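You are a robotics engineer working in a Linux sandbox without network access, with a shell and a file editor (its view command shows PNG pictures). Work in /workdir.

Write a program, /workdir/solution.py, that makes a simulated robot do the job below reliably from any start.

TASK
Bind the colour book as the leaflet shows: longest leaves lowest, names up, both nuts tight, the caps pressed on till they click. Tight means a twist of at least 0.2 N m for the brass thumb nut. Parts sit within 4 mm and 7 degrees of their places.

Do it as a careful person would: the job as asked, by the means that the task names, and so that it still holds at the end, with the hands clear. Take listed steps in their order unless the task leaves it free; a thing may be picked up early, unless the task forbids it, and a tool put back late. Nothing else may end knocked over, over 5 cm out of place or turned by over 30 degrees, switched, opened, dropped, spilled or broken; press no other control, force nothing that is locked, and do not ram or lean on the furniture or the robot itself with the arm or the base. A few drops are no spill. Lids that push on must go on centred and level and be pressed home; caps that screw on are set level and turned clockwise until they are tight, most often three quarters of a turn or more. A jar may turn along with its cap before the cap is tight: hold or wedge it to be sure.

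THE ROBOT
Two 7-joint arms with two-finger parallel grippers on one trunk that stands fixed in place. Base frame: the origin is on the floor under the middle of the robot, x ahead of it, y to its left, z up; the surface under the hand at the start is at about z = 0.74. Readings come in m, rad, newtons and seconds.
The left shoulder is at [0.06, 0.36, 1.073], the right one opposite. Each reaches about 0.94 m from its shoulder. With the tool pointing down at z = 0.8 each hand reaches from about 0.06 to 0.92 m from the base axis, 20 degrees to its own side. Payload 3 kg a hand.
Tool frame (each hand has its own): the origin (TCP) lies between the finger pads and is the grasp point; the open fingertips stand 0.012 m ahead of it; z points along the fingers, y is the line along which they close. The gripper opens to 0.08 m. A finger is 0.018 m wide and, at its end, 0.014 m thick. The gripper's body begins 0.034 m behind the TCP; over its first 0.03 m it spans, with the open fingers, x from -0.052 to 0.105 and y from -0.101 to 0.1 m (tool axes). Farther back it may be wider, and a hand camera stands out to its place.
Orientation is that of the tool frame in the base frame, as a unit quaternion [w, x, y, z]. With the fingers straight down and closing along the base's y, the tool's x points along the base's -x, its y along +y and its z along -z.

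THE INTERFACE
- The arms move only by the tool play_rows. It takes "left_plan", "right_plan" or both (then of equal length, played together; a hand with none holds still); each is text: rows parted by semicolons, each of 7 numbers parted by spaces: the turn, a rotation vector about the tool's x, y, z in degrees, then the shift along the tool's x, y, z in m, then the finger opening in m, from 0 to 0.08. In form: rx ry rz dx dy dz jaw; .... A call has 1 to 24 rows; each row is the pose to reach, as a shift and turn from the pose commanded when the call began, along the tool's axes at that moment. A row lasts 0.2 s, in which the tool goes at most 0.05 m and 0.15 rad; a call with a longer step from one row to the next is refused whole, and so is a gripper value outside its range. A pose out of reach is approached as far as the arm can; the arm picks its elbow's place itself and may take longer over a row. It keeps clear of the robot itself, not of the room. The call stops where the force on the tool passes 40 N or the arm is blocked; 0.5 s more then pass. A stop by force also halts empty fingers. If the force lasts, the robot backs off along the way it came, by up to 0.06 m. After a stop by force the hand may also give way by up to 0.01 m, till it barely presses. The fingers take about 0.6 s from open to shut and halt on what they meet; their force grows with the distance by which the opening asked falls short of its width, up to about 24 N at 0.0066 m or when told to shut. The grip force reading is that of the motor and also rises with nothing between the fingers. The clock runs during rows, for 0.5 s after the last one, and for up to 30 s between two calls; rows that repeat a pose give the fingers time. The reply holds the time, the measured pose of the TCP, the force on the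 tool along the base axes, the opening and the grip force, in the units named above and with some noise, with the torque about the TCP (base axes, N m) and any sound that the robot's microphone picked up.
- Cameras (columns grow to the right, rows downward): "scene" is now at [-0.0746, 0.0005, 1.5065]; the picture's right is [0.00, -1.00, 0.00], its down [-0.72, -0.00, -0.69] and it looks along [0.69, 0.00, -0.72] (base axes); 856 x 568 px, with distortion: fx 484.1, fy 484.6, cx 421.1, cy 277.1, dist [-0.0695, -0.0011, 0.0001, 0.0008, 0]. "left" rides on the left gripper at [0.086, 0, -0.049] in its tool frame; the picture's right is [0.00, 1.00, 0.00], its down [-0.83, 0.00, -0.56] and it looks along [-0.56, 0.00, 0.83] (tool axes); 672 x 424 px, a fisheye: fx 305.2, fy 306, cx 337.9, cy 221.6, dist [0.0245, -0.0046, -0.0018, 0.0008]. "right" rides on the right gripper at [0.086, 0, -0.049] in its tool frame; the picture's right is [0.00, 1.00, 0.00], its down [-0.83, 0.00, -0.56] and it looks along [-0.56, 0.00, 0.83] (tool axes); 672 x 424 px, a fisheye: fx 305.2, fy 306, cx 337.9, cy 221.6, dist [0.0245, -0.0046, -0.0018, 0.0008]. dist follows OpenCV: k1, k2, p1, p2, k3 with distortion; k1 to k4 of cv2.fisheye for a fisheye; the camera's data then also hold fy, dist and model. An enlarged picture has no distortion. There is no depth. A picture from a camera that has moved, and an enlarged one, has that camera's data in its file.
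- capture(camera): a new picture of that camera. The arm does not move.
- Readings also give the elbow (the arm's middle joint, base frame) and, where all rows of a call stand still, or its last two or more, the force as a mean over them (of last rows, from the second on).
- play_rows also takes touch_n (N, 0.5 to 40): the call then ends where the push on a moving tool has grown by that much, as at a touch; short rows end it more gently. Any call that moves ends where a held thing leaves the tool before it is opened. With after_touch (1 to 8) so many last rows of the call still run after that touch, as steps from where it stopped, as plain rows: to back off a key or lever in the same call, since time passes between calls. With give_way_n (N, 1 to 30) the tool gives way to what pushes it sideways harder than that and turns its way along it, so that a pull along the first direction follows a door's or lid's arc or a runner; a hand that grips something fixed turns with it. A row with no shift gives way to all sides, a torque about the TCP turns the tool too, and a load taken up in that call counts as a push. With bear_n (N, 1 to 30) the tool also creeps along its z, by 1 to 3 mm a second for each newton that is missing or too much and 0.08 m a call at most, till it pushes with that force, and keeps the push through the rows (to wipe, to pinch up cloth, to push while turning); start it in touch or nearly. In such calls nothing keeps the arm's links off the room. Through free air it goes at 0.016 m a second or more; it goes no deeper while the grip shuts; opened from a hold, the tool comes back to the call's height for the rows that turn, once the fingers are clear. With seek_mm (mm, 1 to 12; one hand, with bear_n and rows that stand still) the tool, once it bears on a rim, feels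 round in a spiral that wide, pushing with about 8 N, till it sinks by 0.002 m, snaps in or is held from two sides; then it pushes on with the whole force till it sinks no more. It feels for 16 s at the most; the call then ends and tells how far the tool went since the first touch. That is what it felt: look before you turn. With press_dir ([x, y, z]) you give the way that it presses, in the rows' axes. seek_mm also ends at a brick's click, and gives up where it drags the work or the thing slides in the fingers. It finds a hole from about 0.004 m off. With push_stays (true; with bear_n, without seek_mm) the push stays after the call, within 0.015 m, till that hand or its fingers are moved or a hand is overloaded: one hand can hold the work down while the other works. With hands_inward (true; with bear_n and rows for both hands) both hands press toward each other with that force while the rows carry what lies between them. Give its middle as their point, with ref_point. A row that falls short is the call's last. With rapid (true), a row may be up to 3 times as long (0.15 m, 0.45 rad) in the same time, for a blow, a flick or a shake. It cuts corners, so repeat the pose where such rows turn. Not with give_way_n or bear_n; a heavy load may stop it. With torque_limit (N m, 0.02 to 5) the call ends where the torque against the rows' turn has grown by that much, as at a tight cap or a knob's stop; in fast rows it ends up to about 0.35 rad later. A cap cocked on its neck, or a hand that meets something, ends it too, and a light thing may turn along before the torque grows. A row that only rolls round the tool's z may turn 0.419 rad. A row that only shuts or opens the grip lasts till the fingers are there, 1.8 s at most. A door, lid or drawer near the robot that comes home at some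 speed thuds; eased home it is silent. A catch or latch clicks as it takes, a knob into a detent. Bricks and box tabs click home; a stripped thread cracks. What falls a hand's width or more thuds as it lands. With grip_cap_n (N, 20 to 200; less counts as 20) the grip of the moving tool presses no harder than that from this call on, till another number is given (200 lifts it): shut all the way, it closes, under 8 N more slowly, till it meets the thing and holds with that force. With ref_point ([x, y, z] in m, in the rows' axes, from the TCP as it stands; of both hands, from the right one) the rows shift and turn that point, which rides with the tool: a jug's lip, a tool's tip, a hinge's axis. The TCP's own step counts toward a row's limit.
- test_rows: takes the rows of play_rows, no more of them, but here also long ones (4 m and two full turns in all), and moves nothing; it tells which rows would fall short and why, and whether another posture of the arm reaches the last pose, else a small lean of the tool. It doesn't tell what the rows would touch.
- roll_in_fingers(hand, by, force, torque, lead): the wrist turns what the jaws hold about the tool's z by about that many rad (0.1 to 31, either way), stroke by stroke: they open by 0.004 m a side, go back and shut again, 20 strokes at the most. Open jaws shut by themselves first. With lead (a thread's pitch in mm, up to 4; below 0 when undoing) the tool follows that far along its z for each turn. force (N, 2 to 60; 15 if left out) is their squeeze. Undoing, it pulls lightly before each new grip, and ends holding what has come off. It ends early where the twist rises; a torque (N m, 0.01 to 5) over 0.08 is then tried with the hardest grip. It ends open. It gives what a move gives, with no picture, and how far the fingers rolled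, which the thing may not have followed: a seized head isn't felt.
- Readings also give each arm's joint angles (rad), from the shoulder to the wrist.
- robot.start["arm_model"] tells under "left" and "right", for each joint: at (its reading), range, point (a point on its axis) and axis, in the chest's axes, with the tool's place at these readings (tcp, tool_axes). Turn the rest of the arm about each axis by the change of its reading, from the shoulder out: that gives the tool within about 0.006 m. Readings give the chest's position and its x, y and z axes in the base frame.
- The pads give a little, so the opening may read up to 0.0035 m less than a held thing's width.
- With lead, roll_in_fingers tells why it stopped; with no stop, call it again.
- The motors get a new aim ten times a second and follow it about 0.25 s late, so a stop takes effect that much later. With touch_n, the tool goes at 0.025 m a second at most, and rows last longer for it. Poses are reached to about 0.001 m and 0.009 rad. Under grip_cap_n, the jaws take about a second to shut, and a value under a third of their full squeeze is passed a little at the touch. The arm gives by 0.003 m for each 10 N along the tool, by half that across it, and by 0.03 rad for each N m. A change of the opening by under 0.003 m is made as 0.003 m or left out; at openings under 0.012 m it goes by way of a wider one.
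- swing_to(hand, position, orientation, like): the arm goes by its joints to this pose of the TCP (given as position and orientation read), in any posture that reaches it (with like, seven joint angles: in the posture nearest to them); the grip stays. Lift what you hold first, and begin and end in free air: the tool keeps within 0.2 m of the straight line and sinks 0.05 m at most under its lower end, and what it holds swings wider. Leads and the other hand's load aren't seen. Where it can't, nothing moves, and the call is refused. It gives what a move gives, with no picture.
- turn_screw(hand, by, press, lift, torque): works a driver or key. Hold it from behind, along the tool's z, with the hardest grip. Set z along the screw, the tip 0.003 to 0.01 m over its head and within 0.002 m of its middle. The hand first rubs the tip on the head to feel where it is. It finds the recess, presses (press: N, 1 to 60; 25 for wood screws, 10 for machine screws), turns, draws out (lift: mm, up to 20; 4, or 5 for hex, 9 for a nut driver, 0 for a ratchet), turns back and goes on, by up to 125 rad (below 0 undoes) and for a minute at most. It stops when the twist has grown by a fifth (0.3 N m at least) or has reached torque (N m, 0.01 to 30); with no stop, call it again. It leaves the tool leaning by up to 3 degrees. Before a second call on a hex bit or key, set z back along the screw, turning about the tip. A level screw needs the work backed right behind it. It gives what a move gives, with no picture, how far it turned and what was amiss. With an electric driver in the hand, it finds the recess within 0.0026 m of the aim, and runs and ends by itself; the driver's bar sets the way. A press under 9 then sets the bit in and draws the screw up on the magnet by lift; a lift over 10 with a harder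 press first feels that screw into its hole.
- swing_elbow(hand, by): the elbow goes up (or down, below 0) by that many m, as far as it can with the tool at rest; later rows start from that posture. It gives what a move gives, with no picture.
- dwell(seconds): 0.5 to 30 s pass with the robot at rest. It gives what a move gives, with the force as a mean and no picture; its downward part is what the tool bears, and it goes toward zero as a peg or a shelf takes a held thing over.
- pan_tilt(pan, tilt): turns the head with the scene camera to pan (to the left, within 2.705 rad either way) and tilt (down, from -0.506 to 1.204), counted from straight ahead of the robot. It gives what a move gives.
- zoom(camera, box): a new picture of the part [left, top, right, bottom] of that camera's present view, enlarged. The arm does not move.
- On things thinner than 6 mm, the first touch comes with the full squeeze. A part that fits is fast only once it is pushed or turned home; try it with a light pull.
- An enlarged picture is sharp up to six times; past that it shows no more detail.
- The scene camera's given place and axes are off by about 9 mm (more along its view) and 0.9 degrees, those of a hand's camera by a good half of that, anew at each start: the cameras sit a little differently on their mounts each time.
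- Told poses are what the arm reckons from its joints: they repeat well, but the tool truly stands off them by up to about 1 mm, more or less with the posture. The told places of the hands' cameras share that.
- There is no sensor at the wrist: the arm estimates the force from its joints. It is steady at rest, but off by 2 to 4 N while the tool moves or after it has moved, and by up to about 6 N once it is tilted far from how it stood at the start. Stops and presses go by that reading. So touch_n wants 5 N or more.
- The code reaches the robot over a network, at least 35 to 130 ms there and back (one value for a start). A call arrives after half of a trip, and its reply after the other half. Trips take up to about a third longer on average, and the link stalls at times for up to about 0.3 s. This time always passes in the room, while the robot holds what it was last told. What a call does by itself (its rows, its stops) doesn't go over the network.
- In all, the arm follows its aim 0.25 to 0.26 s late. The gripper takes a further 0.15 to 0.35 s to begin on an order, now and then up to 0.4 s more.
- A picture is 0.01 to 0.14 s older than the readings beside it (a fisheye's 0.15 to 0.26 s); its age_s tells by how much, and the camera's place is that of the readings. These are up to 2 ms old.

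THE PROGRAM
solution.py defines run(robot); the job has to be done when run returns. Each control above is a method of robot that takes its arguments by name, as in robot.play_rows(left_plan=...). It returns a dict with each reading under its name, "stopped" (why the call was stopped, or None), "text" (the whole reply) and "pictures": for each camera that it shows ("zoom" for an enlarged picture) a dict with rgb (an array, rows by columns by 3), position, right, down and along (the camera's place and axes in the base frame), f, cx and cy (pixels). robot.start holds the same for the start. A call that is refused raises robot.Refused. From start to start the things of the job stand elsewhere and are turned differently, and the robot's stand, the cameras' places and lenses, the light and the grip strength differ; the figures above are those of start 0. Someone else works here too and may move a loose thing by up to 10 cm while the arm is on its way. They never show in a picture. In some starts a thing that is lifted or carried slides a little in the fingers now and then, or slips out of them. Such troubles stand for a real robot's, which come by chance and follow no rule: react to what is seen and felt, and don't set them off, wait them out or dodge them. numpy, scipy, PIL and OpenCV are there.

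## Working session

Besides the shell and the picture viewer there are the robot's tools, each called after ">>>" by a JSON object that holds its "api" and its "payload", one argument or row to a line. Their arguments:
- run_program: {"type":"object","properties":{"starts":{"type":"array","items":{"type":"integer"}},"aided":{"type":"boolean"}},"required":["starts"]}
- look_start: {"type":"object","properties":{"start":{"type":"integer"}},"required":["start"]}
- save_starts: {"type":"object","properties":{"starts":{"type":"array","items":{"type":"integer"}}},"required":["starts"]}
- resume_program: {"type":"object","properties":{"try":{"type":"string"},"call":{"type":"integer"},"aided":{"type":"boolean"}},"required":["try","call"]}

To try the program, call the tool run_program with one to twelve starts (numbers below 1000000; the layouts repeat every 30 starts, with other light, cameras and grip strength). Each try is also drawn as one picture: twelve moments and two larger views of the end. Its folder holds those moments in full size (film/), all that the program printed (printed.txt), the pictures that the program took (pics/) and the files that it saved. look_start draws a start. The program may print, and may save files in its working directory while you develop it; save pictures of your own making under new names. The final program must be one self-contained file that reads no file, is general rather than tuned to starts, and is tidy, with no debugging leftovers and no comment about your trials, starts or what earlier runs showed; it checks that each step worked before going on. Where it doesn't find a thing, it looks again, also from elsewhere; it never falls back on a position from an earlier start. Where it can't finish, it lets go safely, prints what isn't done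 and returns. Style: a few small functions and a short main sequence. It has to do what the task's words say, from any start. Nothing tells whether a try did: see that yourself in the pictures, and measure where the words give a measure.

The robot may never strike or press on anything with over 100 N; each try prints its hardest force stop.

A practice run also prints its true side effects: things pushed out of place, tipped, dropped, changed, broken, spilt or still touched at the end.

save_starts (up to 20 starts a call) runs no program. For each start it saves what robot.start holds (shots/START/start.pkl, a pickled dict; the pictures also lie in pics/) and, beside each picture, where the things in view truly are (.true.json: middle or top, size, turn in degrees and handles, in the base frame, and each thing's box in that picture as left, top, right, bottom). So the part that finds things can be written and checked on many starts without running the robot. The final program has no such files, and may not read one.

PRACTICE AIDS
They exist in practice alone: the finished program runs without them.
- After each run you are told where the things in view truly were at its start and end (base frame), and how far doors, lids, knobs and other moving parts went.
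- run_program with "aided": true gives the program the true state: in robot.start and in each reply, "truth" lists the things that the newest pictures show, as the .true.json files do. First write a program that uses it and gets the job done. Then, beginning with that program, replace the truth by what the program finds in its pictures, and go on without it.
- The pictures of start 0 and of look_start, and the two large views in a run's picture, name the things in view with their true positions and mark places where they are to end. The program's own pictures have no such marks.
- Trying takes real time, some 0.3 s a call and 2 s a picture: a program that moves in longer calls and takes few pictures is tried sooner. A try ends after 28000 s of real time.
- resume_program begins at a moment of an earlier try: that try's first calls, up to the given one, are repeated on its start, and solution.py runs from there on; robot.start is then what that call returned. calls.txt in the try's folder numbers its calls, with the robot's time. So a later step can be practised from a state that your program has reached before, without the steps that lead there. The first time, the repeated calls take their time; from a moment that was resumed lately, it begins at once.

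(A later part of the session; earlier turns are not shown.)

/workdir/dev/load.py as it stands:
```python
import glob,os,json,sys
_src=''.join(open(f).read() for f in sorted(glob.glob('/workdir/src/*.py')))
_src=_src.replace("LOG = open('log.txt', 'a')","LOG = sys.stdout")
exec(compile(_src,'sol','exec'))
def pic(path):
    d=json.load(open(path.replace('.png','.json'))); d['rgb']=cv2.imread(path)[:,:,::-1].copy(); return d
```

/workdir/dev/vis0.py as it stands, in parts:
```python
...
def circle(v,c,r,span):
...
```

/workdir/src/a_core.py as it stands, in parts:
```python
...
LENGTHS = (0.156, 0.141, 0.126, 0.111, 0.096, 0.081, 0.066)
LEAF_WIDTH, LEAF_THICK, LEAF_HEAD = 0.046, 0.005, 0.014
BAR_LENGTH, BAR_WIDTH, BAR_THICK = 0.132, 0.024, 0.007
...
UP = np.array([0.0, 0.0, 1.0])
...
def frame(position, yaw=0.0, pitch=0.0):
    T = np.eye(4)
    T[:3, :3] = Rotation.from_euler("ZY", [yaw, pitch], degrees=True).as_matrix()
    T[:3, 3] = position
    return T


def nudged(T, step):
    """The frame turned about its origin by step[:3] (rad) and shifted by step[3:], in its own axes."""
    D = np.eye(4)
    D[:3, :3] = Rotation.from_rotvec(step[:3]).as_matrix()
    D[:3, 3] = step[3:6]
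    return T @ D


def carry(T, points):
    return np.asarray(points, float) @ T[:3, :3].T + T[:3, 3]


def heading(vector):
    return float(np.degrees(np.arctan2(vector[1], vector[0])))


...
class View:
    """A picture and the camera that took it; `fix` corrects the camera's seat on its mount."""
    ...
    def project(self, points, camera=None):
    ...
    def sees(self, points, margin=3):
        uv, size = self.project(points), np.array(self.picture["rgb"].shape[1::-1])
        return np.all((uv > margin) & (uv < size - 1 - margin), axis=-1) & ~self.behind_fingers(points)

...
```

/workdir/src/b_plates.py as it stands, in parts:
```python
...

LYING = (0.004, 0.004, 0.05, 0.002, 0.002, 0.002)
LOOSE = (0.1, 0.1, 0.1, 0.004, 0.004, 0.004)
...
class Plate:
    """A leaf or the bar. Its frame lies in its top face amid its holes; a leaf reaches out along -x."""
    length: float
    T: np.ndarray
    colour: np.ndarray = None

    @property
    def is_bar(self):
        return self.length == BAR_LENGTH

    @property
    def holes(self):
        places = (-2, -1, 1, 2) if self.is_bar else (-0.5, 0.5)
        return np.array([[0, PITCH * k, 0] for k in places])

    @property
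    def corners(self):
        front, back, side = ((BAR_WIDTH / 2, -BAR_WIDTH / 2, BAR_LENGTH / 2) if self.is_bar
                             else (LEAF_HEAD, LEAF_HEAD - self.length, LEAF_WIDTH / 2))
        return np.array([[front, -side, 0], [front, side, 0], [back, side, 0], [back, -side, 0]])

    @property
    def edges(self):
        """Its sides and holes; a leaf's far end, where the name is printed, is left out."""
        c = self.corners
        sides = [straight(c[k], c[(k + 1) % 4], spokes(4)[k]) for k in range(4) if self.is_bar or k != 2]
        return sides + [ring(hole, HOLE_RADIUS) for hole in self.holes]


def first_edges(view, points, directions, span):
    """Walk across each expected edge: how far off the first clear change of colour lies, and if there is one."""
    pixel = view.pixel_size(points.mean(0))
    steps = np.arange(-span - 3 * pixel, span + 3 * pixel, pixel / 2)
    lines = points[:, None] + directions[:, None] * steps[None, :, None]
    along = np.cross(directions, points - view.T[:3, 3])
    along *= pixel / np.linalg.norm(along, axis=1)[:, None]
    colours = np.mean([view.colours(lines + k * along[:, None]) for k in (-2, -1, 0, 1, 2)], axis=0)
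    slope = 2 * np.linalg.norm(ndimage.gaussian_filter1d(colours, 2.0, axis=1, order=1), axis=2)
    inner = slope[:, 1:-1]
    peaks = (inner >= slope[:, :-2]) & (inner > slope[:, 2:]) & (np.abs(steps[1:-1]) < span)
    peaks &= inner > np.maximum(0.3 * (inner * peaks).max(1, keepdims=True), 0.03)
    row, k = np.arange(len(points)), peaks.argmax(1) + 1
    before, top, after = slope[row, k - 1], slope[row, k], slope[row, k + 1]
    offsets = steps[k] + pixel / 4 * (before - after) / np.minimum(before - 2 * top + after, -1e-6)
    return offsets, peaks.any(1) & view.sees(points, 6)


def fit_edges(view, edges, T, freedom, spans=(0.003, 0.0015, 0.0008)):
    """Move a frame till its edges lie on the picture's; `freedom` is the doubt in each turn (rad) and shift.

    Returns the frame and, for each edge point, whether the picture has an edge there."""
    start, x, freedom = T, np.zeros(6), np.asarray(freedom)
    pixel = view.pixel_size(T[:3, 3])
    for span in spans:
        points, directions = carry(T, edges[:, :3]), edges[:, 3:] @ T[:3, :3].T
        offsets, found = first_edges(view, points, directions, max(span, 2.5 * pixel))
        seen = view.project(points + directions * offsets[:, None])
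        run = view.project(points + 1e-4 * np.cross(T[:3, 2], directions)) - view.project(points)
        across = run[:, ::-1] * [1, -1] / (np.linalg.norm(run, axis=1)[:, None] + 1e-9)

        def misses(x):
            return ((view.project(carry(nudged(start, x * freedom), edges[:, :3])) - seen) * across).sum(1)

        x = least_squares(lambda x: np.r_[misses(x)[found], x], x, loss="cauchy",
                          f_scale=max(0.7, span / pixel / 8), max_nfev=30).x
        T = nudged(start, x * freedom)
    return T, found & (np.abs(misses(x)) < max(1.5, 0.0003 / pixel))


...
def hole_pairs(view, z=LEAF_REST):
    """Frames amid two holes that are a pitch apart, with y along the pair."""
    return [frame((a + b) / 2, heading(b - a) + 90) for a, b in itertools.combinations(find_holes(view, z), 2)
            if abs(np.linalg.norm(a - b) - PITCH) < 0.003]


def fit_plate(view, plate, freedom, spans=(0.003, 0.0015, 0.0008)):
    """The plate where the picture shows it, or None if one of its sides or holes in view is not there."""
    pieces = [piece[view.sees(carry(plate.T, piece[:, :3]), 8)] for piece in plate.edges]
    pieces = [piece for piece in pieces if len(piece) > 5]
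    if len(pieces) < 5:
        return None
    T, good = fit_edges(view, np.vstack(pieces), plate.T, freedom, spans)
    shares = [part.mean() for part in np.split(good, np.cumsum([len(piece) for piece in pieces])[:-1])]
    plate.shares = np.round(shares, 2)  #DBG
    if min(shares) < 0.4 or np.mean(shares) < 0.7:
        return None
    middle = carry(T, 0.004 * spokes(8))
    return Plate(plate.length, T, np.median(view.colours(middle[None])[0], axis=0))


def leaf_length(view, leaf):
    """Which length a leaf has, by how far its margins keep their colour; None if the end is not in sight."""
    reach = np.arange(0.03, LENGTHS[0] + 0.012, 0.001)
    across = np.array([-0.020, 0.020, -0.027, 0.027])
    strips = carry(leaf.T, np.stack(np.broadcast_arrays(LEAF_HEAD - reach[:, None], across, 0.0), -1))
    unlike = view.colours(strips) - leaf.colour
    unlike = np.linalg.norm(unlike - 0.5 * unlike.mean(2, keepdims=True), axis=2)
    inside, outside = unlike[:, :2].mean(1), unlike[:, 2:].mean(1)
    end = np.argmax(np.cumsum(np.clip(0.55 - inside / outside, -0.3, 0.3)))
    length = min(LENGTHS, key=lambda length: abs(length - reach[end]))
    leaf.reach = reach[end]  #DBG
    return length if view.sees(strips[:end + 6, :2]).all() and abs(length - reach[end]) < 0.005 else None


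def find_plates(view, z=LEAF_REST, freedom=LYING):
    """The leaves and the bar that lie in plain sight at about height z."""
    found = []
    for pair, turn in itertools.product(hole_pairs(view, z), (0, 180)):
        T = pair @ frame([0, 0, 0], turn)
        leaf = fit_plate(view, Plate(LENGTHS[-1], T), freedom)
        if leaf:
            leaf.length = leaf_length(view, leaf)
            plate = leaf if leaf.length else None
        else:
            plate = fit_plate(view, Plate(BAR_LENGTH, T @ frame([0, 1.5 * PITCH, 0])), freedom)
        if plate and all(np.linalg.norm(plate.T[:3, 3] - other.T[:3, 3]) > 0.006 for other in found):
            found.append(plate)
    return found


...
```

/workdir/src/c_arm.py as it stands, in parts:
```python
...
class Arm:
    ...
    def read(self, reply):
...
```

```bash
cd /workdir && cut -c1-230 runs/010_start2/log.txt
```

```text
    l 21 err [ 0.2  0.2 -0.1] 0.1 -0.1 at [0.5502 0.4402 0.9799] 40 10 f [-1.2 -3.8 -0.8] w 0.0799 j [ 0.  -0.1 -0.2  2.5 -0.2  0.6 -2.4] 4.9   
    r 21 err [-0.3 -0.4  0.4] -0.0 -0.0 at [ 0.5497 -0.4404  0.9804] -40 10 f [-0.8  0.4 -0.4] w 0.0799 j [ 0.1 -0.1 -0.2  2.5 -0.2  0.6 -2.4] 9.8   
    l 10 err [-0.2 -0.6 -0.1] -0.3 0.1 at [0.7142 0.2188 0.9279] 0 28 f [-1.8 -2.4 -0.7] w 0.0799 j [ 0.2  0.4  0.   2.1 -0.5  0.2 -2.5] 12.4   
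  shot 1
    l 7 err [-1.1  0.2  0.5] 0.3 0.1 at [0.7315 0.3721 0.8654] 0 25 f [-0.3 -1.8 -0.6] w 0.0799 j [-0.2  0.6  0.1  2.  -0.4  0.1 -2.9] 16.1   
  shot 2
    l 6 err [ 0.2 -0.   0.2] -0.1 -0.3 at [0.7675 0.2519 0.8635] 0 28 f [-0.7 -2.2 -1.1] w 0.0799 j [ 0.1  0.6  0.   1.9 -0.4  0.2 -2.6] 18.1   
  shot 3
    l 6 err [-0.8 -0.4 -0.2] -0.2 0.6 at [0.6809 0.3115 0.8667] 0 21 f [-0.7 -2.6 -0.3] w 0.0799 j [-0.1  0.4  0.1  2.2 -0.3  0.2 -2.8] 20.1   
  shot 4
    l 6 err [ 0.5  0.5 -0.6] -0.1 -0.3 at [0.7755 0.3124 0.8668] 0 2 f [ 0.1 -0.9 -0.4] w 0.0799 j [-0.1  0.8  0.2  1.5 -0.2  0.9 -3. ] 22.0   
  shot 5
    l 11 err [0.1 0.4 0.2] 0.2 -0.1 at [0.7607 0.3128 0.8687] 60 10 f [-0.5 -1.9 -0.8] w 0.0799 j [ 0.1  0.7 -0.1  1.6 -0.2  0.8 -1.9] 25.0   
  shot 6
    l 11 err [ 0.1 -0.4 -0.1] 0.0 0.1 at [0.7405 0.3126 0.8684] 120 10 f [-0.8 -2.3 -2.1] w 0.0799 j [ 0.3  0.7 -0.2  1.6  0.   1.  -0.9] 28.0   
  shot 7
    l 9 err [ 0.4 -0.3 -0.1] 0.1 -0.1 at [0.7341 0.273  0.8607] 80 32 f [-0.2 -1.5 -0.3] w 0.0799 j [ 0.5  0.7 -0.3  1.6 -0.4  0.9 -1.2] 30.5   
  shot 8
calib 69 [-0.0826  0.1387  0.5421] [ 1.3789  0.819  -6.8848 -0.3253] 0.17271907814451026
    l 5 err [-0.8  0.2  0.2] 0.1 0.1 at [0.7333 0.2732 0.9219] 80 32 f [-0.9 -2.  -0.2] w 0.0799 j [ 0.5  0.6 -0.3  1.6 -0.5  1.  -1.2] 34.5   
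    l 14 err [-0.8  0.1 -0.4] -0.2 -0.1 at [0.7447 0.0014 0.9213] 0 30 f [-1.3 -1.7 -1.9] w 0.0799 j [ 0.4  0.7  0.   1.6 -0.6  0.5 -2.2] 37.9   
  shot 9
board 0.70152587
    l 6 err [ 0.1 -0.6 -0.4] -0.0 0.2 at [0.792  0.0723 0.8696] -2 28 f [-0.2 -1.8 -2.6] w 0.0799 j [ 0.3  0.8  0.1  1.5 -0.6  0.4 -2.3] 40.1   
    l 4 err [-0.3  0.2  0.3] -0.0 -0.2 at [0.7916 0.0731 0.8297] -2 28 f [-0.9 -2.6 -1.7] w 0.0799 j [ 0.3  0.9  0.1  1.5 -0.6  0.4 -2.3] 41.5   
  shot 10
fit_board [0.8319 0.0711 0.7597] 0.06 98 0.76
    l 5 err [-0.1  0.5 -0.4] -0.0 -0.1 at [0.7915 0.0736 0.9057] -2 28 f [-0.1 -0.9 -2.2] w 0.0799 j [ 0.3  0.8  0.1  1.5 -0.5  0.4 -2.4] 43.3   
    l 7 err [-0.2  0.1 -0.9] -0.3 0.0 at [0.7248 0.2225 0.9052] 0 28 f [-1.1 -2.1 -0.7] w 0.0799 j [ 0.1  0.5  0.1  2.  -0.6  0.2 -2.4] 45.3   
  shot 11
    l 7 err [-0.3 -0.7  0.7] 0.1 0.0 at [0.7247 0.3617 0.9068] 0 28 f [-1.6 -1.4 -0.6] w 0.0799 j [-0.3  0.5  0.3  2.1 -0.5  0.1 -2.7] 49.9   
  shot 12
survey left 
   111 [0.7513 0.2013 0.7607] -0.3 [5.39 4.92 4.36] 
   156 [0.8961 0.3492 0.7575] -0.1 [4.25 4.56 4.27] 
   111 [0.8937 0.2013 0.7607] 0.0 [4.9  5.12 4.76] 
   96 [0.7372 0.4228 0.7616] 0.0 [5.08 5.21 4.95] 
   126 [0.8952 0.4235 0.7594] 0.1 [5.34 4.76 4.18] 
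   81 [0.8932 0.2747 0.762 ] 0.1 [5.53 5.3  5.02]
stretch 0.6150446381324561
    l 10 err [ 0.9  0.7 -0.3] 0.1 0.1 at [0.7887 0.1018 0.8697] 0 25 f [ 0.7 -0.9 -1.9] w 0.0799 j [ 0.2  0.8  0.1  1.6 -0.6  0.4 -2.4] 55.0   
    l 4 err [-0.5  0.1  0.2] 0.0 0.1 at [0.7873 0.1012 0.8389] 0 25 f [ 0.  -1.7 -1.3] w 0.0799 j [ 0.3  0.8  0.1  1.5 -0.5  0.4 -2.4] 56.4   
  shot 13
fit_board [0.8323 0.071  0.7602] 0.04 99 0.83
stretch 0.7121019551617566
stretch 0.7362688310194196
stretch 0.6835358336887302
    l 4 err [ 0.6 -0.2 -0.2] 0.1 0.0 at [0.7879 0.101  0.8698] 0 25 f [-1.1 -1.6 -0.5] w 0.0799 j [ 0.2  0.8  0.1  1.6 -0.5  0.4 -2.4] 58.0   
    l 21 err [-0.3  0.2  0.5] 0.1 -0.2 at [0.8409 0.0902 0.8635] 130 -20 f [-0.6  0.4 -2.5] w 0.0799 j [ 0.3  1.   0.1  1.1  0.2  0.7 -0.7] 62.8   
  shot 14
fit_board [0.8332 0.0707 0.7601] -0.14 95 0.73
    l 6 err [-0.4 -0.6 -0.3] -0.1 0.1 at [0.8405 0.0896 0.9797] 130 -20 f [ 0.  -2.1 -2.2] w 0.0799 j [ 0.3  0.9  0.1  1.1  0.2  0.9 -0.7] 65.0   
    l 16 err [0.2 0.4 0.1] -0.1 -0.2 at [0.5502 0.4404 0.9801] 40 10 f [-1.3 -1.4 -2.5] w 0.0799 j [-0.1 -0.1 -0.   2.5 -0.2  0.6 -2.5] 68.8   
    r 10 err [0.7 0.8 0.6] 0.1 0.0 at [ 0.7145 -0.2191  0.9264] 0 28 f [-1.6 -1.3 -1.5] w 0.0799 j [ 0.2  0.4 -0.   2.1 -0.4  0.2 -2.6] 71.4   
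  shot 15
    r 5 err [-0.2 -0.4 -0.1] 0.0 0.2 at [ 0.7318 -0.1869  0.8627] 0 25 f [-1.3 -1.  -1.7] w 0.0799 j [ 0.3  0.6 -0.1  1.9 -0.4  0.2 -2.5] 73.8   
  shot 16
    r 6 err [-0.2 -0.1  0.7] 0.0 -0.2 at [ 0.7666 -0.0666  0.8619] 0 28 f [-1.6 -2.4 -0.3] w 0.0799 j [ 0.5  0.8 -0.1  1.6 -0.4  0.3 -2.4] 75.8   
  shot 17
    r 6 err [ 0.5  0.  -0.9] -0.3 0.1 at [ 0.6814 -0.1265  0.8639] 0 20 f [-0.5  0.6  0.6] w 0.0799 j [ 0.4  0.5 -0.   2.  -0.4  0.3 -2.4] 77.8   
  shot 18
    r 6 err [0.4 0.6 0.5] 0.1 -0.1 at [ 0.774  -0.1259  0.8662] 0 2 f [ 0.  -0.9 -0.4] w 0.0799 j [ 0.2  0.9  0.2  1.3 -0.2  1.  -2.7] 79.7   
  shot 19
    r 11 err [-0.3 -0.4 -0.3] 0.3 -0.1 at [ 0.7594 -0.1262  0.8663] -60 10 f [-2.2 -0.9 -1.3] w 0.0799 j [ 0.4  0.8 -0.1  1.4 -0.1  0.9 -1.7] 82.7   
  shot 20
    r 11 err [-0.   0.7 -0.1] -0.1 -0.1 at [ 0.7406 -0.1253  0.8665] -120 10 f [-0.7 -1.4 -1.5] w 0.0799 j [ 0.6  0.9 -0.3  1.3  0.1  1.1 -0.7] 85.7   
  shot 21
    r 9 err [ 0.1 -0.1 -0. ] -0.1 0.1 at [ 0.7333 -0.0873  0.8586] -80 32 f [-0.1 -1.8 -1.8] w 0.0799 j [ 0.7  1.  -0.3  1.2 -0.3  1.2 -1.1] 88.2   
  shot 22
calib 56 [ 0.438  -0.1322  0.2802] [-0.7269  2.8985 -6.165   0.3154] 0.16378992678201598
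    r 14 err [-0.6  0.1 -0.4] 0.2 0.0 at [0.7908 0.0704 0.8696] 0 28 f [-0.5 -0.8 -0.9] w 0.0799 j [ 0.5  1.1  0.   1.1 -0.5  0.6 -2.3] 93.9   
    r 4 err [ 0.6 -0.2  0.7] -0.3 0.1 at [0.792  0.0701 0.8292] 0 28 f [-2.9 -2.6  0.4] w 0.0799 j [ 0.5  1.1  0.   1.  -0.5  0.6 -2.2] 95.3   
  shot 23
fit_board [0.831  0.0702 0.7613] -0.58 98 0.81
    r 5 err [ 0.1  0.1 -0. ] -0.1 -0.1 at [0.7921 0.0702 0.9046] 0 28 f [ 0.2 -1.5 -1.9] w 0.0799 j [ 0.6  1.   0.   1.1 -0.4  0.7 -2.3] 97.1   
    r 7 err [ 0.6 -0.5 -0.3] 0.3 0.0 at [ 0.7242 -0.0814  0.9043] 0 28 f [-1.4 -1.2 -0.6] w 0.0799 j [ 0.4  0.6 -0.   1.8 -0.6  0.3 -2.3] 99.1   
  shot 24
    r 7 err [ 0.1  0.2 -0. ] -0.1 0.1 at [ 0.7237 -0.2207  0.9046] 0 28 f [-0.6 -1.  -1.8] w 0.0799 j [ 0.2  0.5 -0.   2.  -0.5  0.2 -2.5] 102.5   
  shot 25
survey right 
   141 [ 0.7815 -0.0595  0.7617] -0.2 [4.53 4.87 4.66] 
   96 [ 0.7366 -0.2073  0.7625] 0.0 [5.18 4.87 4.4 ] 
   156 [ 0.8937 -0.1335  0.7623] -0.3 [4.95 4.31 3.87] 
   126 [ 0.8945 -0.2076  0.7616] -0.1 [4.57 4.9  4.59] 
   66 [ 0.7071 -0.1324  0.7652] -0.2 [5.55 5.48 5.33] 
   81 [ 0.894  -0.0599  0.7628] -0.2 [5.26 5.4  5.23]
stretch 0.6764183558331729
    r 10 err [-0.4  0.7  0.1] -0.1 0.1 at [0.7865 0.0409 0.8701] 0 25 f [ 0.1 -0.9 -0.6] w 0.0799 j [ 0.5  1.   0.   1.2 -0.4  0.6 -2.3] 106.3   
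    r 4 err [-0.1 -1.1  0.3] -0.1 0.1 at [0.7868 0.0391 0.8407] 0 25 f [ 0.8 -1.4 -1.4] w 0.0799 j [ 0.5  1.   0.   1.2 -0.4  0.6 -2.3] 107.7   
  shot 26
fit_board [0.8308 0.0697 0.7615] -0.14 91 0.89
stretch 0.7858709130998421
stretch 0.7949266810368202
stretch 0.7345136488353461
```

```bash
cd /workdir && cat >> dev/load.py <<'E'
import pickle
def shot(run,n):
    d=pickle.load(open('/workdir/runs/%s/shot%03d.pkl'%(run,n),'rb')); p=d['picture']; p['rgb']=cv2.imdecode(d['jpg'],1)
    return View(p,d['fix'],d['tool'],d['opening'])
def bgr(v): return v.picture['rgb'][:,:,::-1].copy()
def dots(im,v,pts,col=(0,0,255),s=1):
    for u in v.project(pts).reshape(-1,2)*s+(s-1)/2:
        if np.all(np.abs(u)<5000): cv2.circle(im,(int(round(u[0]*16)),int(round(u[1]*16))),16,col,-1,cv2.LINE_AA,4)
    return im
def sheet(ims,cols,path,w=None):
    if w: ims=[cv2.resize(i,(w,int(i.shape[0]*w/i.shape[1])),interpolation=cv2.INTER_AREA) for i in ims]
    H=max(i.shape[0] for i in ims); W=max(i.shape[1] for i in ims)
    out=np.zeros((H*((len(ims)+cols-1)//cols),W*cols,3),np.uint8)
    for k,i in enumerate(ims): out[k//cols*H:k//cols*H+i.shape[0],k%cols*W:k%cols*W+i.shape[1]]=i
    cv2.imwrite(path,out)
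E
cat > tools/shots.py <<'E'
import sys
exec(open('/workdir/dev/load.py').read())
run=sys.argv[1]; cols=int(sys.argv[2]); w=int(sys.argv[3])
ims=[]
for n in sys.argv[4:]:
    im=bgr(shot(run,int(n))); cv2.putText(im,n,(5,25),0,0.9,(0,0,255),2); ims.append(im)
sheet(ims,cols,'/tmp/s.png',w)
E
python3 tools/shots.py 010_start2 2 672 11 12 24 25
```

```text
(no output)
```

View /tmp/s.png

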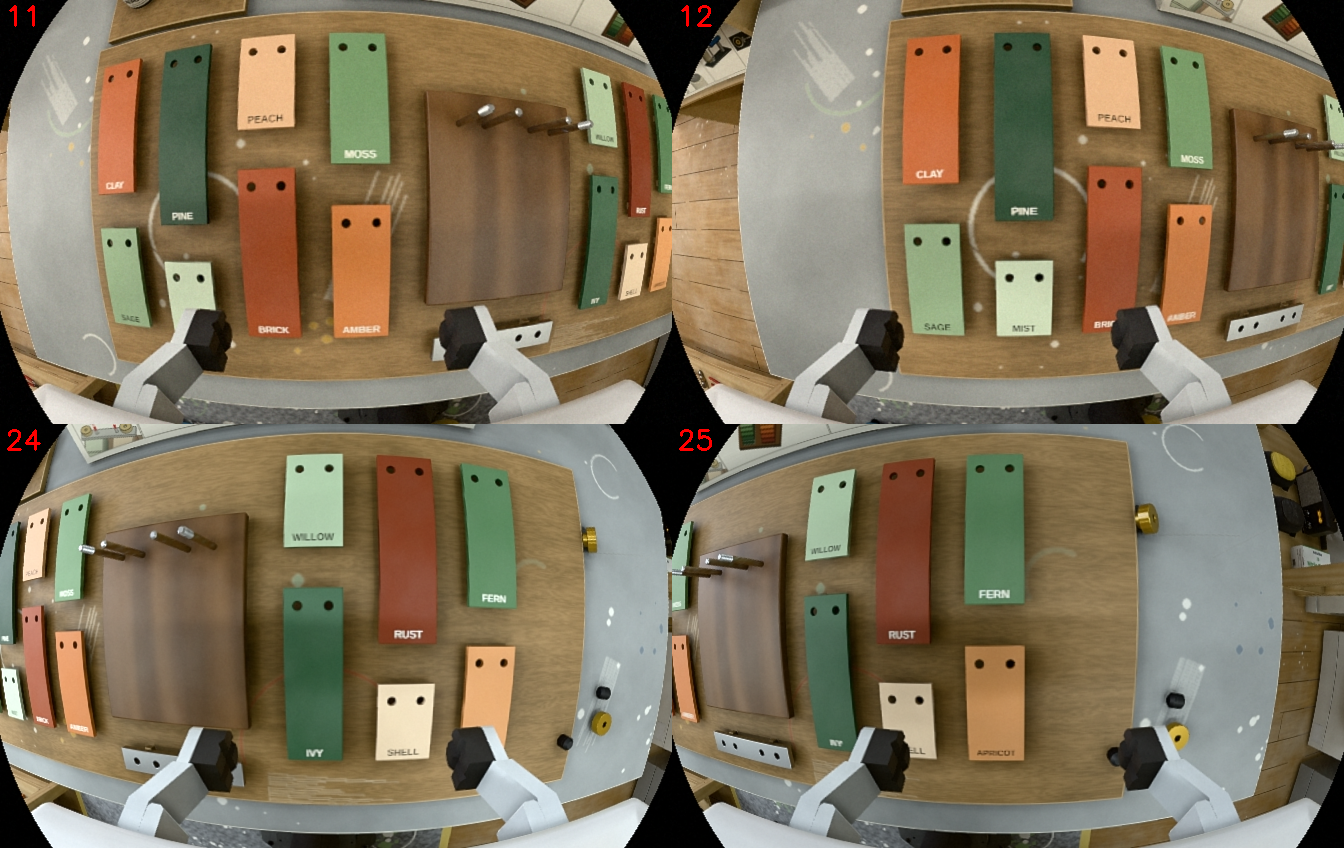

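```bash
cd /workdir && cat > dev/t7.py <<'E'
exec(open('/workdir/dev/load.py').read())
run=sys.argv[1]
for n in sys.argv[2:]:
    v=shot(run,int(n)); print('shot',n, v.T[:3,3])
    for pair in hole_pairs(v):
        if np.linalg.norm(pair[:3,3]-v.T[:3,3])>.33: continue
        for turn in (0,180):
            T=pair@frame([0,0,0],turn)
            if abs(heading(T[:,0]))>90: continue
            p=Plate(LENGTHS[-1],T); q=fit_plate(v,p,LYING)
            L=leaf_length(v,q) if q else None
            print(T[:3,3],round(heading(T[:,0])),getattr(p,'shares',None),q and q.T[:3,3],L,q and round(q.reach,3))
E
python3 dev/t7.py 010_start2 11 12 24 25
```

```text
shot 11 [0.778  0.2212 0.9952]
[0.707  0.3482 0.762 ] 0 [1.   1.   1.   0.75 1.  ] [0.7071 0.3481 0.7624] None 0.053
[0.736  0.4227 0.762 ] 0 [1.   1.   1.   1.   0.88] [0.7361 0.4228 0.7609] 0.096 0.095
[0.752  0.2012 0.762 ] 0 [1.   1.   1.   0.66 1.  ] [0.7513 0.2013 0.7607] 0.111 0.11
[0.893  0.2747 0.762 ] 0 [1.   1.   1.   0.97 1.  ] [0.8932 0.2747 0.762 ] 0.081 0.08
[0.893  0.2017 0.762 ] 0 [1. 1. 1. 1. 1.] [0.8937 0.2013 0.7607] 0.111 0.11
[0.781  0.2752 0.762 ] 0 [1.   0.97 1.   1.   1.  ] [0.7812 0.2756 0.7593] None 0.131
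[0.79   0.2532 0.762 ] 42 [0.17 0.27 0.36 0.47 1.  ] None None None
[0.8935 0.4222 0.762 ] -2 [1.   1.   1.   1.   0.84] [0.894  0.423  0.7606] 0.126 0.126
[0.894  0.3487 0.762 ] 0 [1. 1. 1. 1. 1.] [0.8956 0.3509 0.7573] 0.156 0.157
[0.9055 0.3397 0.762 ] -73 [0.43 0.58 0.09 1.   0.53] None None None
[0.857  0.0562 0.762 ] 68 [0.35 0.55 0.58 1.   1.  ] None None None
[0.825  0.2897 0.762 ] 61 [0.22 0.27 0.39 0.59 1.  ] None None None
[0.6515 0.2602 0.762 ] -65 [0.17 0.27 0.36 1.   0.84] None None None
[0.9175 0.3317 0.762 ] 2 [1.   0.03 0.09 0.5  0.56] None None None
[0.8305 0.1077 0.762 ] -2 [0.48 0.12 0.55 0.66 1.  ] None None None
[0.6465 0.2432 0.762 ] 25 [0.57 0.12 0.21 0.34 0.75] None None None
[0.8375 0.1082 0.762 ] 31 [0.17 0.3  0.33 0.72 0.81] None None None
shot 12 [0.778  0.3603 0.9966]
[0.708  0.3493 0.762 ] 0 [1.   1.   1.   0.38 0.56] None None None
[0.737  0.4223 0.762 ] 0 [1.   1.   1.   0.91 1.  ] [0.7372 0.4228 0.7616] 0.096 0.096
[0.894  0.2763 0.762 ] 0 [1.   1.   1.   0.66 0.72] [0.8922 0.2773 0.7649] 0.081 0.079
[0.894  0.2033 0.762 ] 0 [1.   0.88 1.   0.97 0.66] [0.8939 0.2036 0.7619] 0.111 0.109
[0.752  0.2023 0.762 ] 0 [1.   0.36 1.   1.   1.  ] None None None
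[0.894  0.4228 0.762 ] 0 [1. 1. 1. 1. 1.] [0.8952 0.4235 0.7594] 0.126 0.126
[0.782  0.2763 0.762 ] 0 [1.   0.97 1.   1.   1.  ] [0.7819 0.2753 0.7599] None 0.12
[0.791  0.2578 0.762 ] 54 [0.39 0.18 0.48 0.53 1.  ] None None None
[0.894  0.3493 0.762 ] 0 [1. 1. 1. 1. 1.] [0.8961 0.3492 0.7575] 0.156 0.157
[0.9065 0.3328 0.762 ] 70 [0.09 0.24 0.67 0.47 1.  ] None None None
[0.906  0.3563 0.762 ] 67 [0.26 0.12 0.76 0.44 1.  ] None None None
[0.6345 0.3283 0.762 ] 62 [0.09 0.21 0.18 1.   0.41] None None None
[0.826  0.2943 0.762 ] 48 [0.22 0.36 0.18 0.72 1.  ] None None None
[0.8895 0.4773 0.762 ] -71 [0.26 0.   0.09 0.69 1.  ] None None None
[0.9265 0.3193 0.762 ] 40 [0.29 0.45 0.39 0.94 0.41] None None None
[0.8355 0.2743 0.762 ] -3 [0.   0.18 0.7  0.41 0.75] None None None
[0.9185 0.3398 0.762 ] 2 [0.   0.21 0.21 0.41 0.69] None None None
[0.844  0.4933 0.762 ] 59 [0.   0.12 0.15 0.47 1.  ] None None None
[0.8245 0.4903 0.762 ] -47 [0.13 0.   0.   0.47 1.  ] None None None
shot 24 [ 0.774  -0.0802  0.995 ]
[ 0.707  -0.1332  0.762 ] 0 [1.   1.   1.   0.53 0.47] [ 0.7071 -0.1324  0.7652] 0.066 0.065
[ 0.736  -0.2072  0.762 ] 0 [1.   0.97 1.   0.72 0.53] [ 0.7365 -0.2036  0.7676] None 0.068
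[ 0.894  -0.0602  0.762 ] 0 [1. 1. 1. 1. 1.] [ 0.894  -0.0599  0.7628] 0.081 0.08
[ 0.894  -0.2072  0.762 ] 0 [1. 1. 1. 1. 1.] [ 0.8933 -0.2072  0.7624] 0.126 0.125
[ 0.7815 -0.0592  0.762 ] 2 [1. 1. 1. 1. 1.] [ 0.7815 -0.0595  0.7617] 0.141 0.14
[ 0.894  -0.1337  0.762 ] 0 [1. 1. 1. 1. 1.] [ 0.8937 -0.1335  0.7623] 0.156 0.155
[ 0.7915 -0.0477  0.762 ] 87 [0.09 0.42 0.24 0.62 1.  ] None None None
[0.8405 0.0893 0.762 ] 65 [0.35 0.   0.58 0.94 0.56] None None None
[0.838  0.0843 0.762 ] 36 [0.26 0.21 0.33 1.   0.88] None None None
[ 0.835  -0.0607  0.762 ] 0 [0.   0.58 0.55 0.69 0.69] None None None
shot 25 [ 0.7733 -0.2189  0.9956]
[ 0.7063 -0.1329  0.762 ] 0 [1.  1.  1.  0.5 1. ] [ 0.7073 -0.1345  0.7649] None 0.06
[ 0.7363 -0.2069  0.762 ] 0 [1. 1. 1. 1. 1.] [ 0.7366 -0.2073  0.7625] 0.096 0.096
[ 0.7813 -0.0584  0.762 ] 0 [1. 1. 1. 1. 1.] [ 0.7812 -0.0588  0.7615] None 0.134
[ 0.8948 -0.0594  0.762 ] -2 [1.   1.   1.   0.91 1.  ] [ 0.8947 -0.0599  0.7626] 0.081 0.081
[ 0.8948 -0.2074  0.762 ] -2 [1. 1. 1. 1. 1.] [ 0.8945 -0.2076  0.7616] 0.126 0.126
[ 0.7923 -0.0504  0.762 ] 68 [0.35 0.12 0.42 0.69 1.  ] None None None
[ 0.8948 -0.1329  0.762 ] -2 [1. 1. 1. 1. 1.] [ 0.8962 -0.1323  0.7589] 0.156 0.157
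[ 0.8353 -0.0594  0.762 ] 0 [0.   0.52 0.52 0.56 0.59] None None None
[ 0.6613 -0.2059  0.762 ] 0 [0.   0.36 0.39 0.66 0.72] None None None
```

```bash
cd /workdir && python3 - <<'E'
s=open('src/b_plates.py').read()
s=s.replace('''def fit_edges(view, edges, T, freedom, spans=(0.003, 0.0015, 0.0008)):
    """Move a frame till its edges lie on the picture's; `freedom` is the doubt in each turn (rad) and shift.

    Returns the frame and, for each edge point, whether the picture has an edge there."""''','''def fit_edges(view, edges, T, freedom, spans=(0.003, 0.0015, 0.0008), wall=0.0):
    """Move a frame till its edges lie on the picture's; `freedom` is the doubt in each turn (rad) and shift.

    Where the wall under an edge is in sight, the picture may have the edge anywhere on it.
    Returns the frame and, for each edge point, whether the picture has an edge there."""''')
s=s.replace('''        across = run[:, ::-1] * [1, -1] / (np.linalg.norm(run, axis=1)[:, None] + 1e-9)

        def misses(x):
            return ((view.project(carry(nudged(start, x * freedom), edges[:, :3])) - seen) * across).sum(1)
''','''        across = run[:, ::-1] * [-1, 1] / (np.linalg.norm(run, axis=1)[:, None] + 1e-9)
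        walls = np.maximum(((view.project(points - wall * T[:3, 2]) - view.project(points)) * across).sum(1), 0)

        def misses(x):
            beyond = ((seen - view.project(carry(nudged(start, x * freedom), edges[:, :3]))) * across).sum(1)
            return beyond - 0.9 * np.clip(beyond, 0, walls)
''')
s=s.replace("T, good = fit_edges(view, np.vstack(pieces), plate.T, freedom, spans)","T, good = fit_edges(view, np.vstack(pieces), plate.T, freedom, spans, plate.thick)")
s=s.replace('''    @property
    def holes(self):''','''    @property
    def thick(self):
        return BAR_THICK if self.is_bar else LEAF_THICK

    @property
    def holes(self):''')
a=s.index('def leaf_length'); b=s.index('def find_plates')
s=s[:a]+'''def leaf_length(view, leaf):
    """Which length a leaf has, by how far its sides stand out; None if its end is not in sight."""
    reach = np.arange(0.005, LENGTHS[0] + 0.02, 0.001)
    across = np.array([-0.020, 0.020, -0.029, 0.029])
    strips = carry(leaf.T, np.stack(np.broadcast_arrays(LEAF_HEAD - reach[:, None], across, 0.0), -1))
    colours = ndimage.gaussian_filter1d(view.colours(strips), 1.0, axis=0)
    contrast = np.linalg.norm(colours[:, :2] - colours[:, 2:], axis=2).mean(1)
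    faint = ndimage.binary_opening(contrast < 0.45 * np.median(contrast[:55]), np.ones(6))
    end = 50 + faint[50:].argmax()
    length = min(LENGTHS, key=lambda length: abs(length - reach[end]))
    leaf.reach = reach[end]  #DBG
    return length if view.sees(strips[20:end + 6]).all() and abs(length - reach[end]) < 0.006 else None


'''+s[b:]
open('src/b_plates.py','w').write(s)
E
python3 - <<'E'
exec(open('/workdir/dev/load.py').read())
v=shot('010_start2',11)
p=np.array([[.8,.2,.76]]); d=np.array([[1.,0,0]])
run=v.project(p+1e-4*np.cross(UP,d))-v.project(p); print(run[:,::-1]*[-1,1], v.project(p+1e-4*d)-v.project(p))
E
sed -i 's/if abs(heading(T\[:,0\]))>90: continue/if abs(heading(T[:,0]))>12: continue/' dev/t7.py; python3 dev/t7.py 010_start2 11 12 24 25
```

```text
[[-0.0007 -0.1292]] [[-0.0022 -0.129 ]]
shot 11 [0.778  0.2212 0.9952]
[0.707  0.3482 0.762 ] 0 [1.   1.   0.88 1.   1.  ] [0.7044 0.3527 0.7557] None 0.059
[0.736  0.4227 0.762 ] 0 [1.   1.   1.   1.   0.91] [0.7348 0.4307 0.7529] 0.096 0.095
[0.752  0.2012 0.762 ] 0 [1. 1. 1. 1. 1.] [0.7511 0.2013 0.7607] 0.111 0.108
[0.893  0.2747 0.762 ] 0 [1. 1. 1. 1. 1.] [0.8949 0.2756 0.7595] 0.081 0.082
[0.893  0.2017 0.762 ] 0 [1. 1. 1. 1. 1.] [0.8942 0.2013 0.7604] 0.111 0.111
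[0.781  0.2752 0.762 ] 0 [1.   0.97 1.   1.   1.  ] [0.7813 0.2761 0.7579] 0.141 0.142
[0.8935 0.4222 0.762 ] -2 [1.   1.   1.   1.   0.97] [0.8967 0.4276 0.7559] 0.126 0.128
[0.894  0.3487 0.762 ] 0 [1. 1. 1. 1. 1.] [0.8971 0.3524 0.7549] 0.156 0.16
[0.9175 0.3317 0.762 ] 2 [1.   0.21 0.64 0.53 0.66] None None None
[0.8305 0.1077 0.762 ] -2 [0.43 0.15 0.61 0.84 0.91] None None None
shot 12 [0.778  0.3603 0.9966]
[0.708  0.3493 0.762 ] 0 [1.   1.   1.   0.66 0.72] [0.7066 0.3493 0.7624] 0.066 0.065
[0.737  0.4223 0.762 ] 0 [1. 1. 1. 1. 1.] [0.7364 0.424  0.7589] None 0.096
[0.894  0.2763 0.762 ] 0 [1.   1.   1.   0.91 1.  ] [0.8952 0.275  0.7599] 0.081 0.082
[0.894  0.2033 0.762 ] 0 [1.   0.27 1.   1.   1.  ] None None None
[0.752  0.2023 0.762 ] 0 [1.   0.36 1.   1.   1.  ] None None None
[0.894  0.4228 0.762 ] 0 [1. 1. 1. 1. 1.] [0.8969 0.4245 0.7567] 0.126 0.128
[0.782  0.2763 0.762 ] 0 [1.   0.94 1.   1.   1.  ] [0.7821 0.2735 0.7563] None 0.135
[0.894  0.3493 0.762 ] 0 [1. 1. 1. 1. 1.] [0.8965 0.3491 0.7574] 0.156 0.159
[0.8355 0.2743 0.762 ] -3 [0.   0.36 0.7  0.66 0.78] None None None
[0.9185 0.3398 0.762 ] 2 [1.   0.24 0.42 0.69 0.53] None None None
shot 24 [ 0.774  -0.0802  0.995 ]
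[ 0.707  -0.1332  0.762 ] 0 [1.   1.   1.   0.5  0.59] [ 0.7055 -0.1332  0.763 ] 0.066 0.065
[ 0.736  -0.2072  0.762 ] 0 [1.   0.33 1.   1.   1.  ] None None None
[ 0.894  -0.0602  0.762 ] 0 [1. 1. 1. 1. 1.] [ 0.8945 -0.0599  0.7626] 0.081 0.082
[ 0.894  -0.2072  0.762 ] 0 [1.   0.85 1.   1.   1.  ] [ 0.8974 -0.2118  0.7554] 0.126 0.129
[ 0.7815 -0.0592  0.762 ] 2 [1. 1. 1. 1. 1.] [ 0.7815 -0.0594  0.7619] 0.141 0.142
[ 0.894  -0.1337  0.762 ] 0 [1. 1. 1. 1. 1.] [ 0.8948 -0.1342  0.7608] 0.156 0.159
[ 0.835  -0.0607  0.762 ] 0 [0.   0.55 0.55 0.75 0.84] None None None
shot 25 [ 0.7733 -0.2189  0.9956]
[ 0.7063 -0.1329  0.762 ] 0 [1.   1.   1.   0.75 1.  ] [ 0.7056 -0.1326  0.7617] None 0.058
[ 0.7363 -0.2069  0.762 ] 0 [1. 1. 1. 1. 1.] [ 0.7362 -0.2072  0.7628] 0.096 0.095
[ 0.7813 -0.0584  0.762 ] 0 [1. 1. 1. 1. 1.] [ 0.7817 -0.0543  0.756 ] None 0.139
[ 0.8948 -0.0594  0.762 ] -2 [1. 1. 1. 1. 1.] [ 0.897  -0.0565  0.7587] 0.081 0.083
[ 0.8948 -0.2074  0.762 ] -2 [1. 1. 1. 1. 1.] [ 0.8948 -0.2075  0.7616] 0.126 0.127
[ 0.8948 -0.1329  0.762 ] -2 [1. 1. 1. 1. 1.] [ 0.897  -0.1317  0.7577] 0.156 0.159
[ 0.8353 -0.0594  0.762 ] 0 [0.   0.52 0.55 0.75 0.78] None None None
[ 0.6613 -0.2059  0.762 ] 0 [0.   0.3  0.3  0.69 0.53] None None None
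```

```bash
cd /workdir && python3 - <<'E'
s=open('src/b_plates.py').read()
s=s.replace('''    colours = np.mean([view.colours(lines + k * along[:, None]) for k in (-2, -1, 0, 1, 2)], axis=0)
    slope =''','''    colours = np.exp([view.colours(lines + k * along[:, None]) for k in (-2, -1, 0, 1, 2)]).mean(0)
    colours /= colours.mean(1, keepdims=True)
    slope =''')
s=s.replace('''        x = least_squares(lambda x: np.r_[misses(x)[found], x], x, loss="cauchy",
                          f_scale=max(0.7, span / pixel / 8), max_nfev=30).x
''','''        scale, weight = max(0.7, span / pixel / 8), np.sqrt(100 / len(edges))
        x = least_squares(lambda x: np.r_[weight * softened(misses(x)[found], scale), x], x, max_nfev=30).x
''')
s=s.replace('''def fit_edges(''','''def softened(misses, scale):
    """Misses for a least-squares fit in which the large ones count little."""
    return np.sign(misses) * scale * np.sqrt(np.log1p((misses / scale) ** 2))


def fit_edges(''')
s=s.replace("LYING = (0.004, 0.004, 0.05, 0.002, 0.002, 0.002)","LYING = (0.004, 0.004, 0.05, 0.002, 0.002, 0.001)")
open('src/b_plates.py','w').write(s)
E
python3 dev/t7.py 010_start2 11 12 24 25
```

```text
shot 11 [0.778  0.2212 0.9952]
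[0.707  0.3482 0.762 ] 0 [1.   1.   0.94 1.   1.  ] [0.7063 0.3489 0.7616] None 0.055
[0.736  0.4227 0.762 ] 0 [1. 1. 1. 1. 1.] [0.7361 0.4228 0.7615] 0.096 0.092
[0.752  0.2012 0.762 ] 0 [1. 1. 1. 1. 1.] [0.7511 0.2013 0.7611] 0.111 0.108
[0.893  0.2747 0.762 ] 0 [1. 1. 1. 1. 1.] [0.8937 0.275  0.7613] 0.081 0.081
[0.893  0.2017 0.762 ] 0 [1. 1. 1. 1. 1.] [0.8939 0.2013 0.7608] 0.111 0.111
[0.781  0.2752 0.762 ] 0 [1.   0.97 1.   1.   1.  ] [0.7812 0.2754 0.7608] 0.141 0.14
[0.8935 0.4222 0.762 ] -2 [1. 1. 1. 1. 1.] [0.8936 0.4225 0.7614] 0.126 0.126
[0.894  0.3487 0.762 ] 0 [1. 1. 1. 1. 1.] [0.8939 0.3492 0.7609] 0.156 0.156
[0.9175 0.3317 0.762 ] 2 [0.87 0.18 0.61 0.47 0.69] None None None
[0.8305 0.1077 0.762 ] -2 [0.39 0.27 0.58 0.84 1.  ] None None None
shot 12 [0.778  0.3603 0.9966]
[0.708  0.3493 0.762 ] 0 [1. 1. 1. 1. 1.] [0.7067 0.3492 0.7614] 0.066 0.066
[0.737  0.4223 0.762 ] 0 [1. 1. 1. 1. 1.] [0.7368 0.4231 0.7613] None 0.095
[0.894  0.2763 0.762 ] 0 [1. 1. 1. 1. 1.] [0.8943 0.2758 0.7615] 0.081 0.081
[0.894  0.2033 0.762 ] 0 [1. 1. 1. 1. 1.] [0.8941 0.2023 0.7616] 0.111 0.11
[0.752  0.2023 0.762 ] 0 [1.   0.97 1.   1.   1.  ] [0.752  0.2018 0.7615] None 0.101
[0.894  0.4228 0.762 ] 0 [1. 1. 1. 1. 1.] [0.8946 0.4232 0.7608] 0.126 0.126
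[0.782  0.2763 0.762 ] 0 [1. 1. 1. 1. 1.] [0.7818 0.2754 0.7611] None 0.14
[0.894  0.3493 0.762 ] 0 [1. 1. 1. 1. 1.] [0.8947 0.3493 0.7607] 0.156 0.157
[0.8355 0.2743 0.762 ] -3 [0.   0.73 0.7  0.75 0.75] None None None
[0.9185 0.3398 0.762 ] 2 [0.   0.12 0.   0.5  0.69] None None None
shot 24 [ 0.774  -0.0802  0.995 ]
[ 0.707  -0.1332  0.762 ] 0 [1.   1.   1.   0.94 1.  ] [ 0.7058 -0.1334  0.7619] 0.066 0.066
[ 0.736  -0.2072  0.762 ] 0 [1. 1. 1. 1. 1.] [ 0.7358 -0.2077  0.7617] None 0.07
[ 0.894  -0.0602  0.762 ] 0 [1. 1. 1. 1. 1.] [ 0.8948 -0.0598  0.7617] 0.081 0.082
[ 0.894  -0.2072  0.762 ] 0 [1. 1. 1. 1. 1.] [ 0.894  -0.208   0.7616] 0.126 0.126
[ 0.7815 -0.0592  0.762 ] 2 [0.96 1.   1.   1.   1.  ] [ 0.7816 -0.0594  0.7614] 0.141 0.142
[ 0.894  -0.1337  0.762 ] 0 [1. 1. 1. 1. 1.] [ 0.8943 -0.1339  0.7617] 0.156 0.158
[ 0.835  -0.0607  0.762 ] 0 [0.   0.52 0.55 0.88 0.88] None None None
shot 25 [ 0.7733 -0.2189  0.9956]
[ 0.7063 -0.1329  0.762 ] 0 [1. 1. 1. 1. 1.] [ 0.706  -0.1327  0.7617] None 0.059
[ 0.7363 -0.2069  0.762 ] 0 [1. 1. 1. 1. 1.] [ 0.7361 -0.2072  0.762 ] 0.096 0.096
[ 0.7813 -0.0584  0.762 ] 0 [1. 1. 1. 1. 1.] [ 0.7813 -0.0585  0.7614] None 0.135
[ 0.8948 -0.0594  0.762 ] -2 [1. 1. 1. 1. 1.] [ 0.8951 -0.059   0.7618] 0.081 0.082
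[ 0.8948 -0.2074  0.762 ] -2 [1. 1. 1. 1. 1.] [ 0.8948 -0.2076  0.7616] 0.126 0.127
[ 0.8948 -0.1329  0.762 ] -2 [1. 1. 1. 1. 1.] [ 0.8952 -0.133   0.761 ] 0.156 0.157
[ 0.8353 -0.0594  0.762 ] 0 [0.   0.52 0.58 0.78 0.81] None None None
[ 0.6613 -0.2059  0.762 ] 0 [0.   0.3  0.33 0.66 0.53] None None None
```

```bash
cd /workdir && python3 - <<'E'
import pickle,numpy as np
s=pickle.load(open('shots/0/start.pkl','rb'))
m=s['arm_model']
for side in ('left','right'):
    print(side, type(m[side]), m[side] if not isinstance(m[side],dict) else {k:(v if k!='joints' else [j['range'] for j in v]) for k,v in m[side].items()})
E
python3 tools/shots.py 010_start2 3 440 10 14 23
```

```text
left <class 'dict'> {'at': [0.20246, 0.07854, 0.09599, 2.02755, -0.00646, 1.03568, 0.30526], 'range': [[-2.86234, 2.86234], [-1.72788, 1.72788], [-2.86234, 2.86234], [0.10472, 3.03687], [-2.86234, 2.86234], [-0.57596, 3.12414], [-3.64774, 2.07694]], 'point': [[0.06, 0.36, 0.0], [0.06, 0.36, 0.0], [0.0843, 0.355, 0.315], [0.1629, 0.3308, 0.3086], [0.5186, 0.2205, 0.1837], [0.5186, 0.2205, 0.1837], [0.6026, 0.1941, 0.0768]], 'axis': [[0.0, 0.0, -1.0], [0.2011, 0.9796, 0.0], [-0.0769, 0.0158, -0.9969], [0.2938, 0.9558, -0.0075], [-0.8211, 0.2564, 0.5099], [0.297, 0.9549, -0.002], [0.0005, 0.0019, 1.0]], 'slides': [False, False, False, False, False, False, False], 'tcp': [0.6025, 0.1939, -0.0232], 'tool_axes': [[-1.0, -0.0037, 0.0005], [-0.0037, 1.0, -0.0019], [-0.0005, -0.0019, -1.0]]}
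right <class 'dict'> {'at': [0.08133, 0.0377, -0.00995, 2.12232, 0.00192, 0.97721, 0.07295], 'range': [[-2.86234, 2.86234], [-1.72788, 1.72788], [-2.86234, 2.86234], [0.10472, 3.03687], [-2.86234, 2.86234], [-0.57596, 3.12414], [-3.64774, 2.07694]], 'point': [[0.06, -0.36, 0.0], [0.06, -0.36, 0.0], [0.0719, -0.359, 0.3158], [0.1541, -0.3531, 0.3127], [0.5183, -0.3271, 0.1678], [0.5183, -0.3271, 0.1678], [0.6065, -0.3208, 0.0612]], 'axis': [[0.0, 0.0, 1.0], [-0.0813, 0.9967, 0.0], [0.0375, 0.0031, 0.9993], [-0.0714, 0.9975, -0.0004], [0.8292, 0.0591, -0.5558], [-0.0704, 0.9975, 0.0012], [0.0042, 0.0015, -1.0]], 'slides': [False, False, False, False, False, False, False], 'tcp': [0.6069, -0.3206, -0.0388], 'tool_axes': [[-1.0, 0.0026, -0.0042], [0.0026, 1.0, 0.0015], [0.0042, 0.0015, -1.0]]}
```

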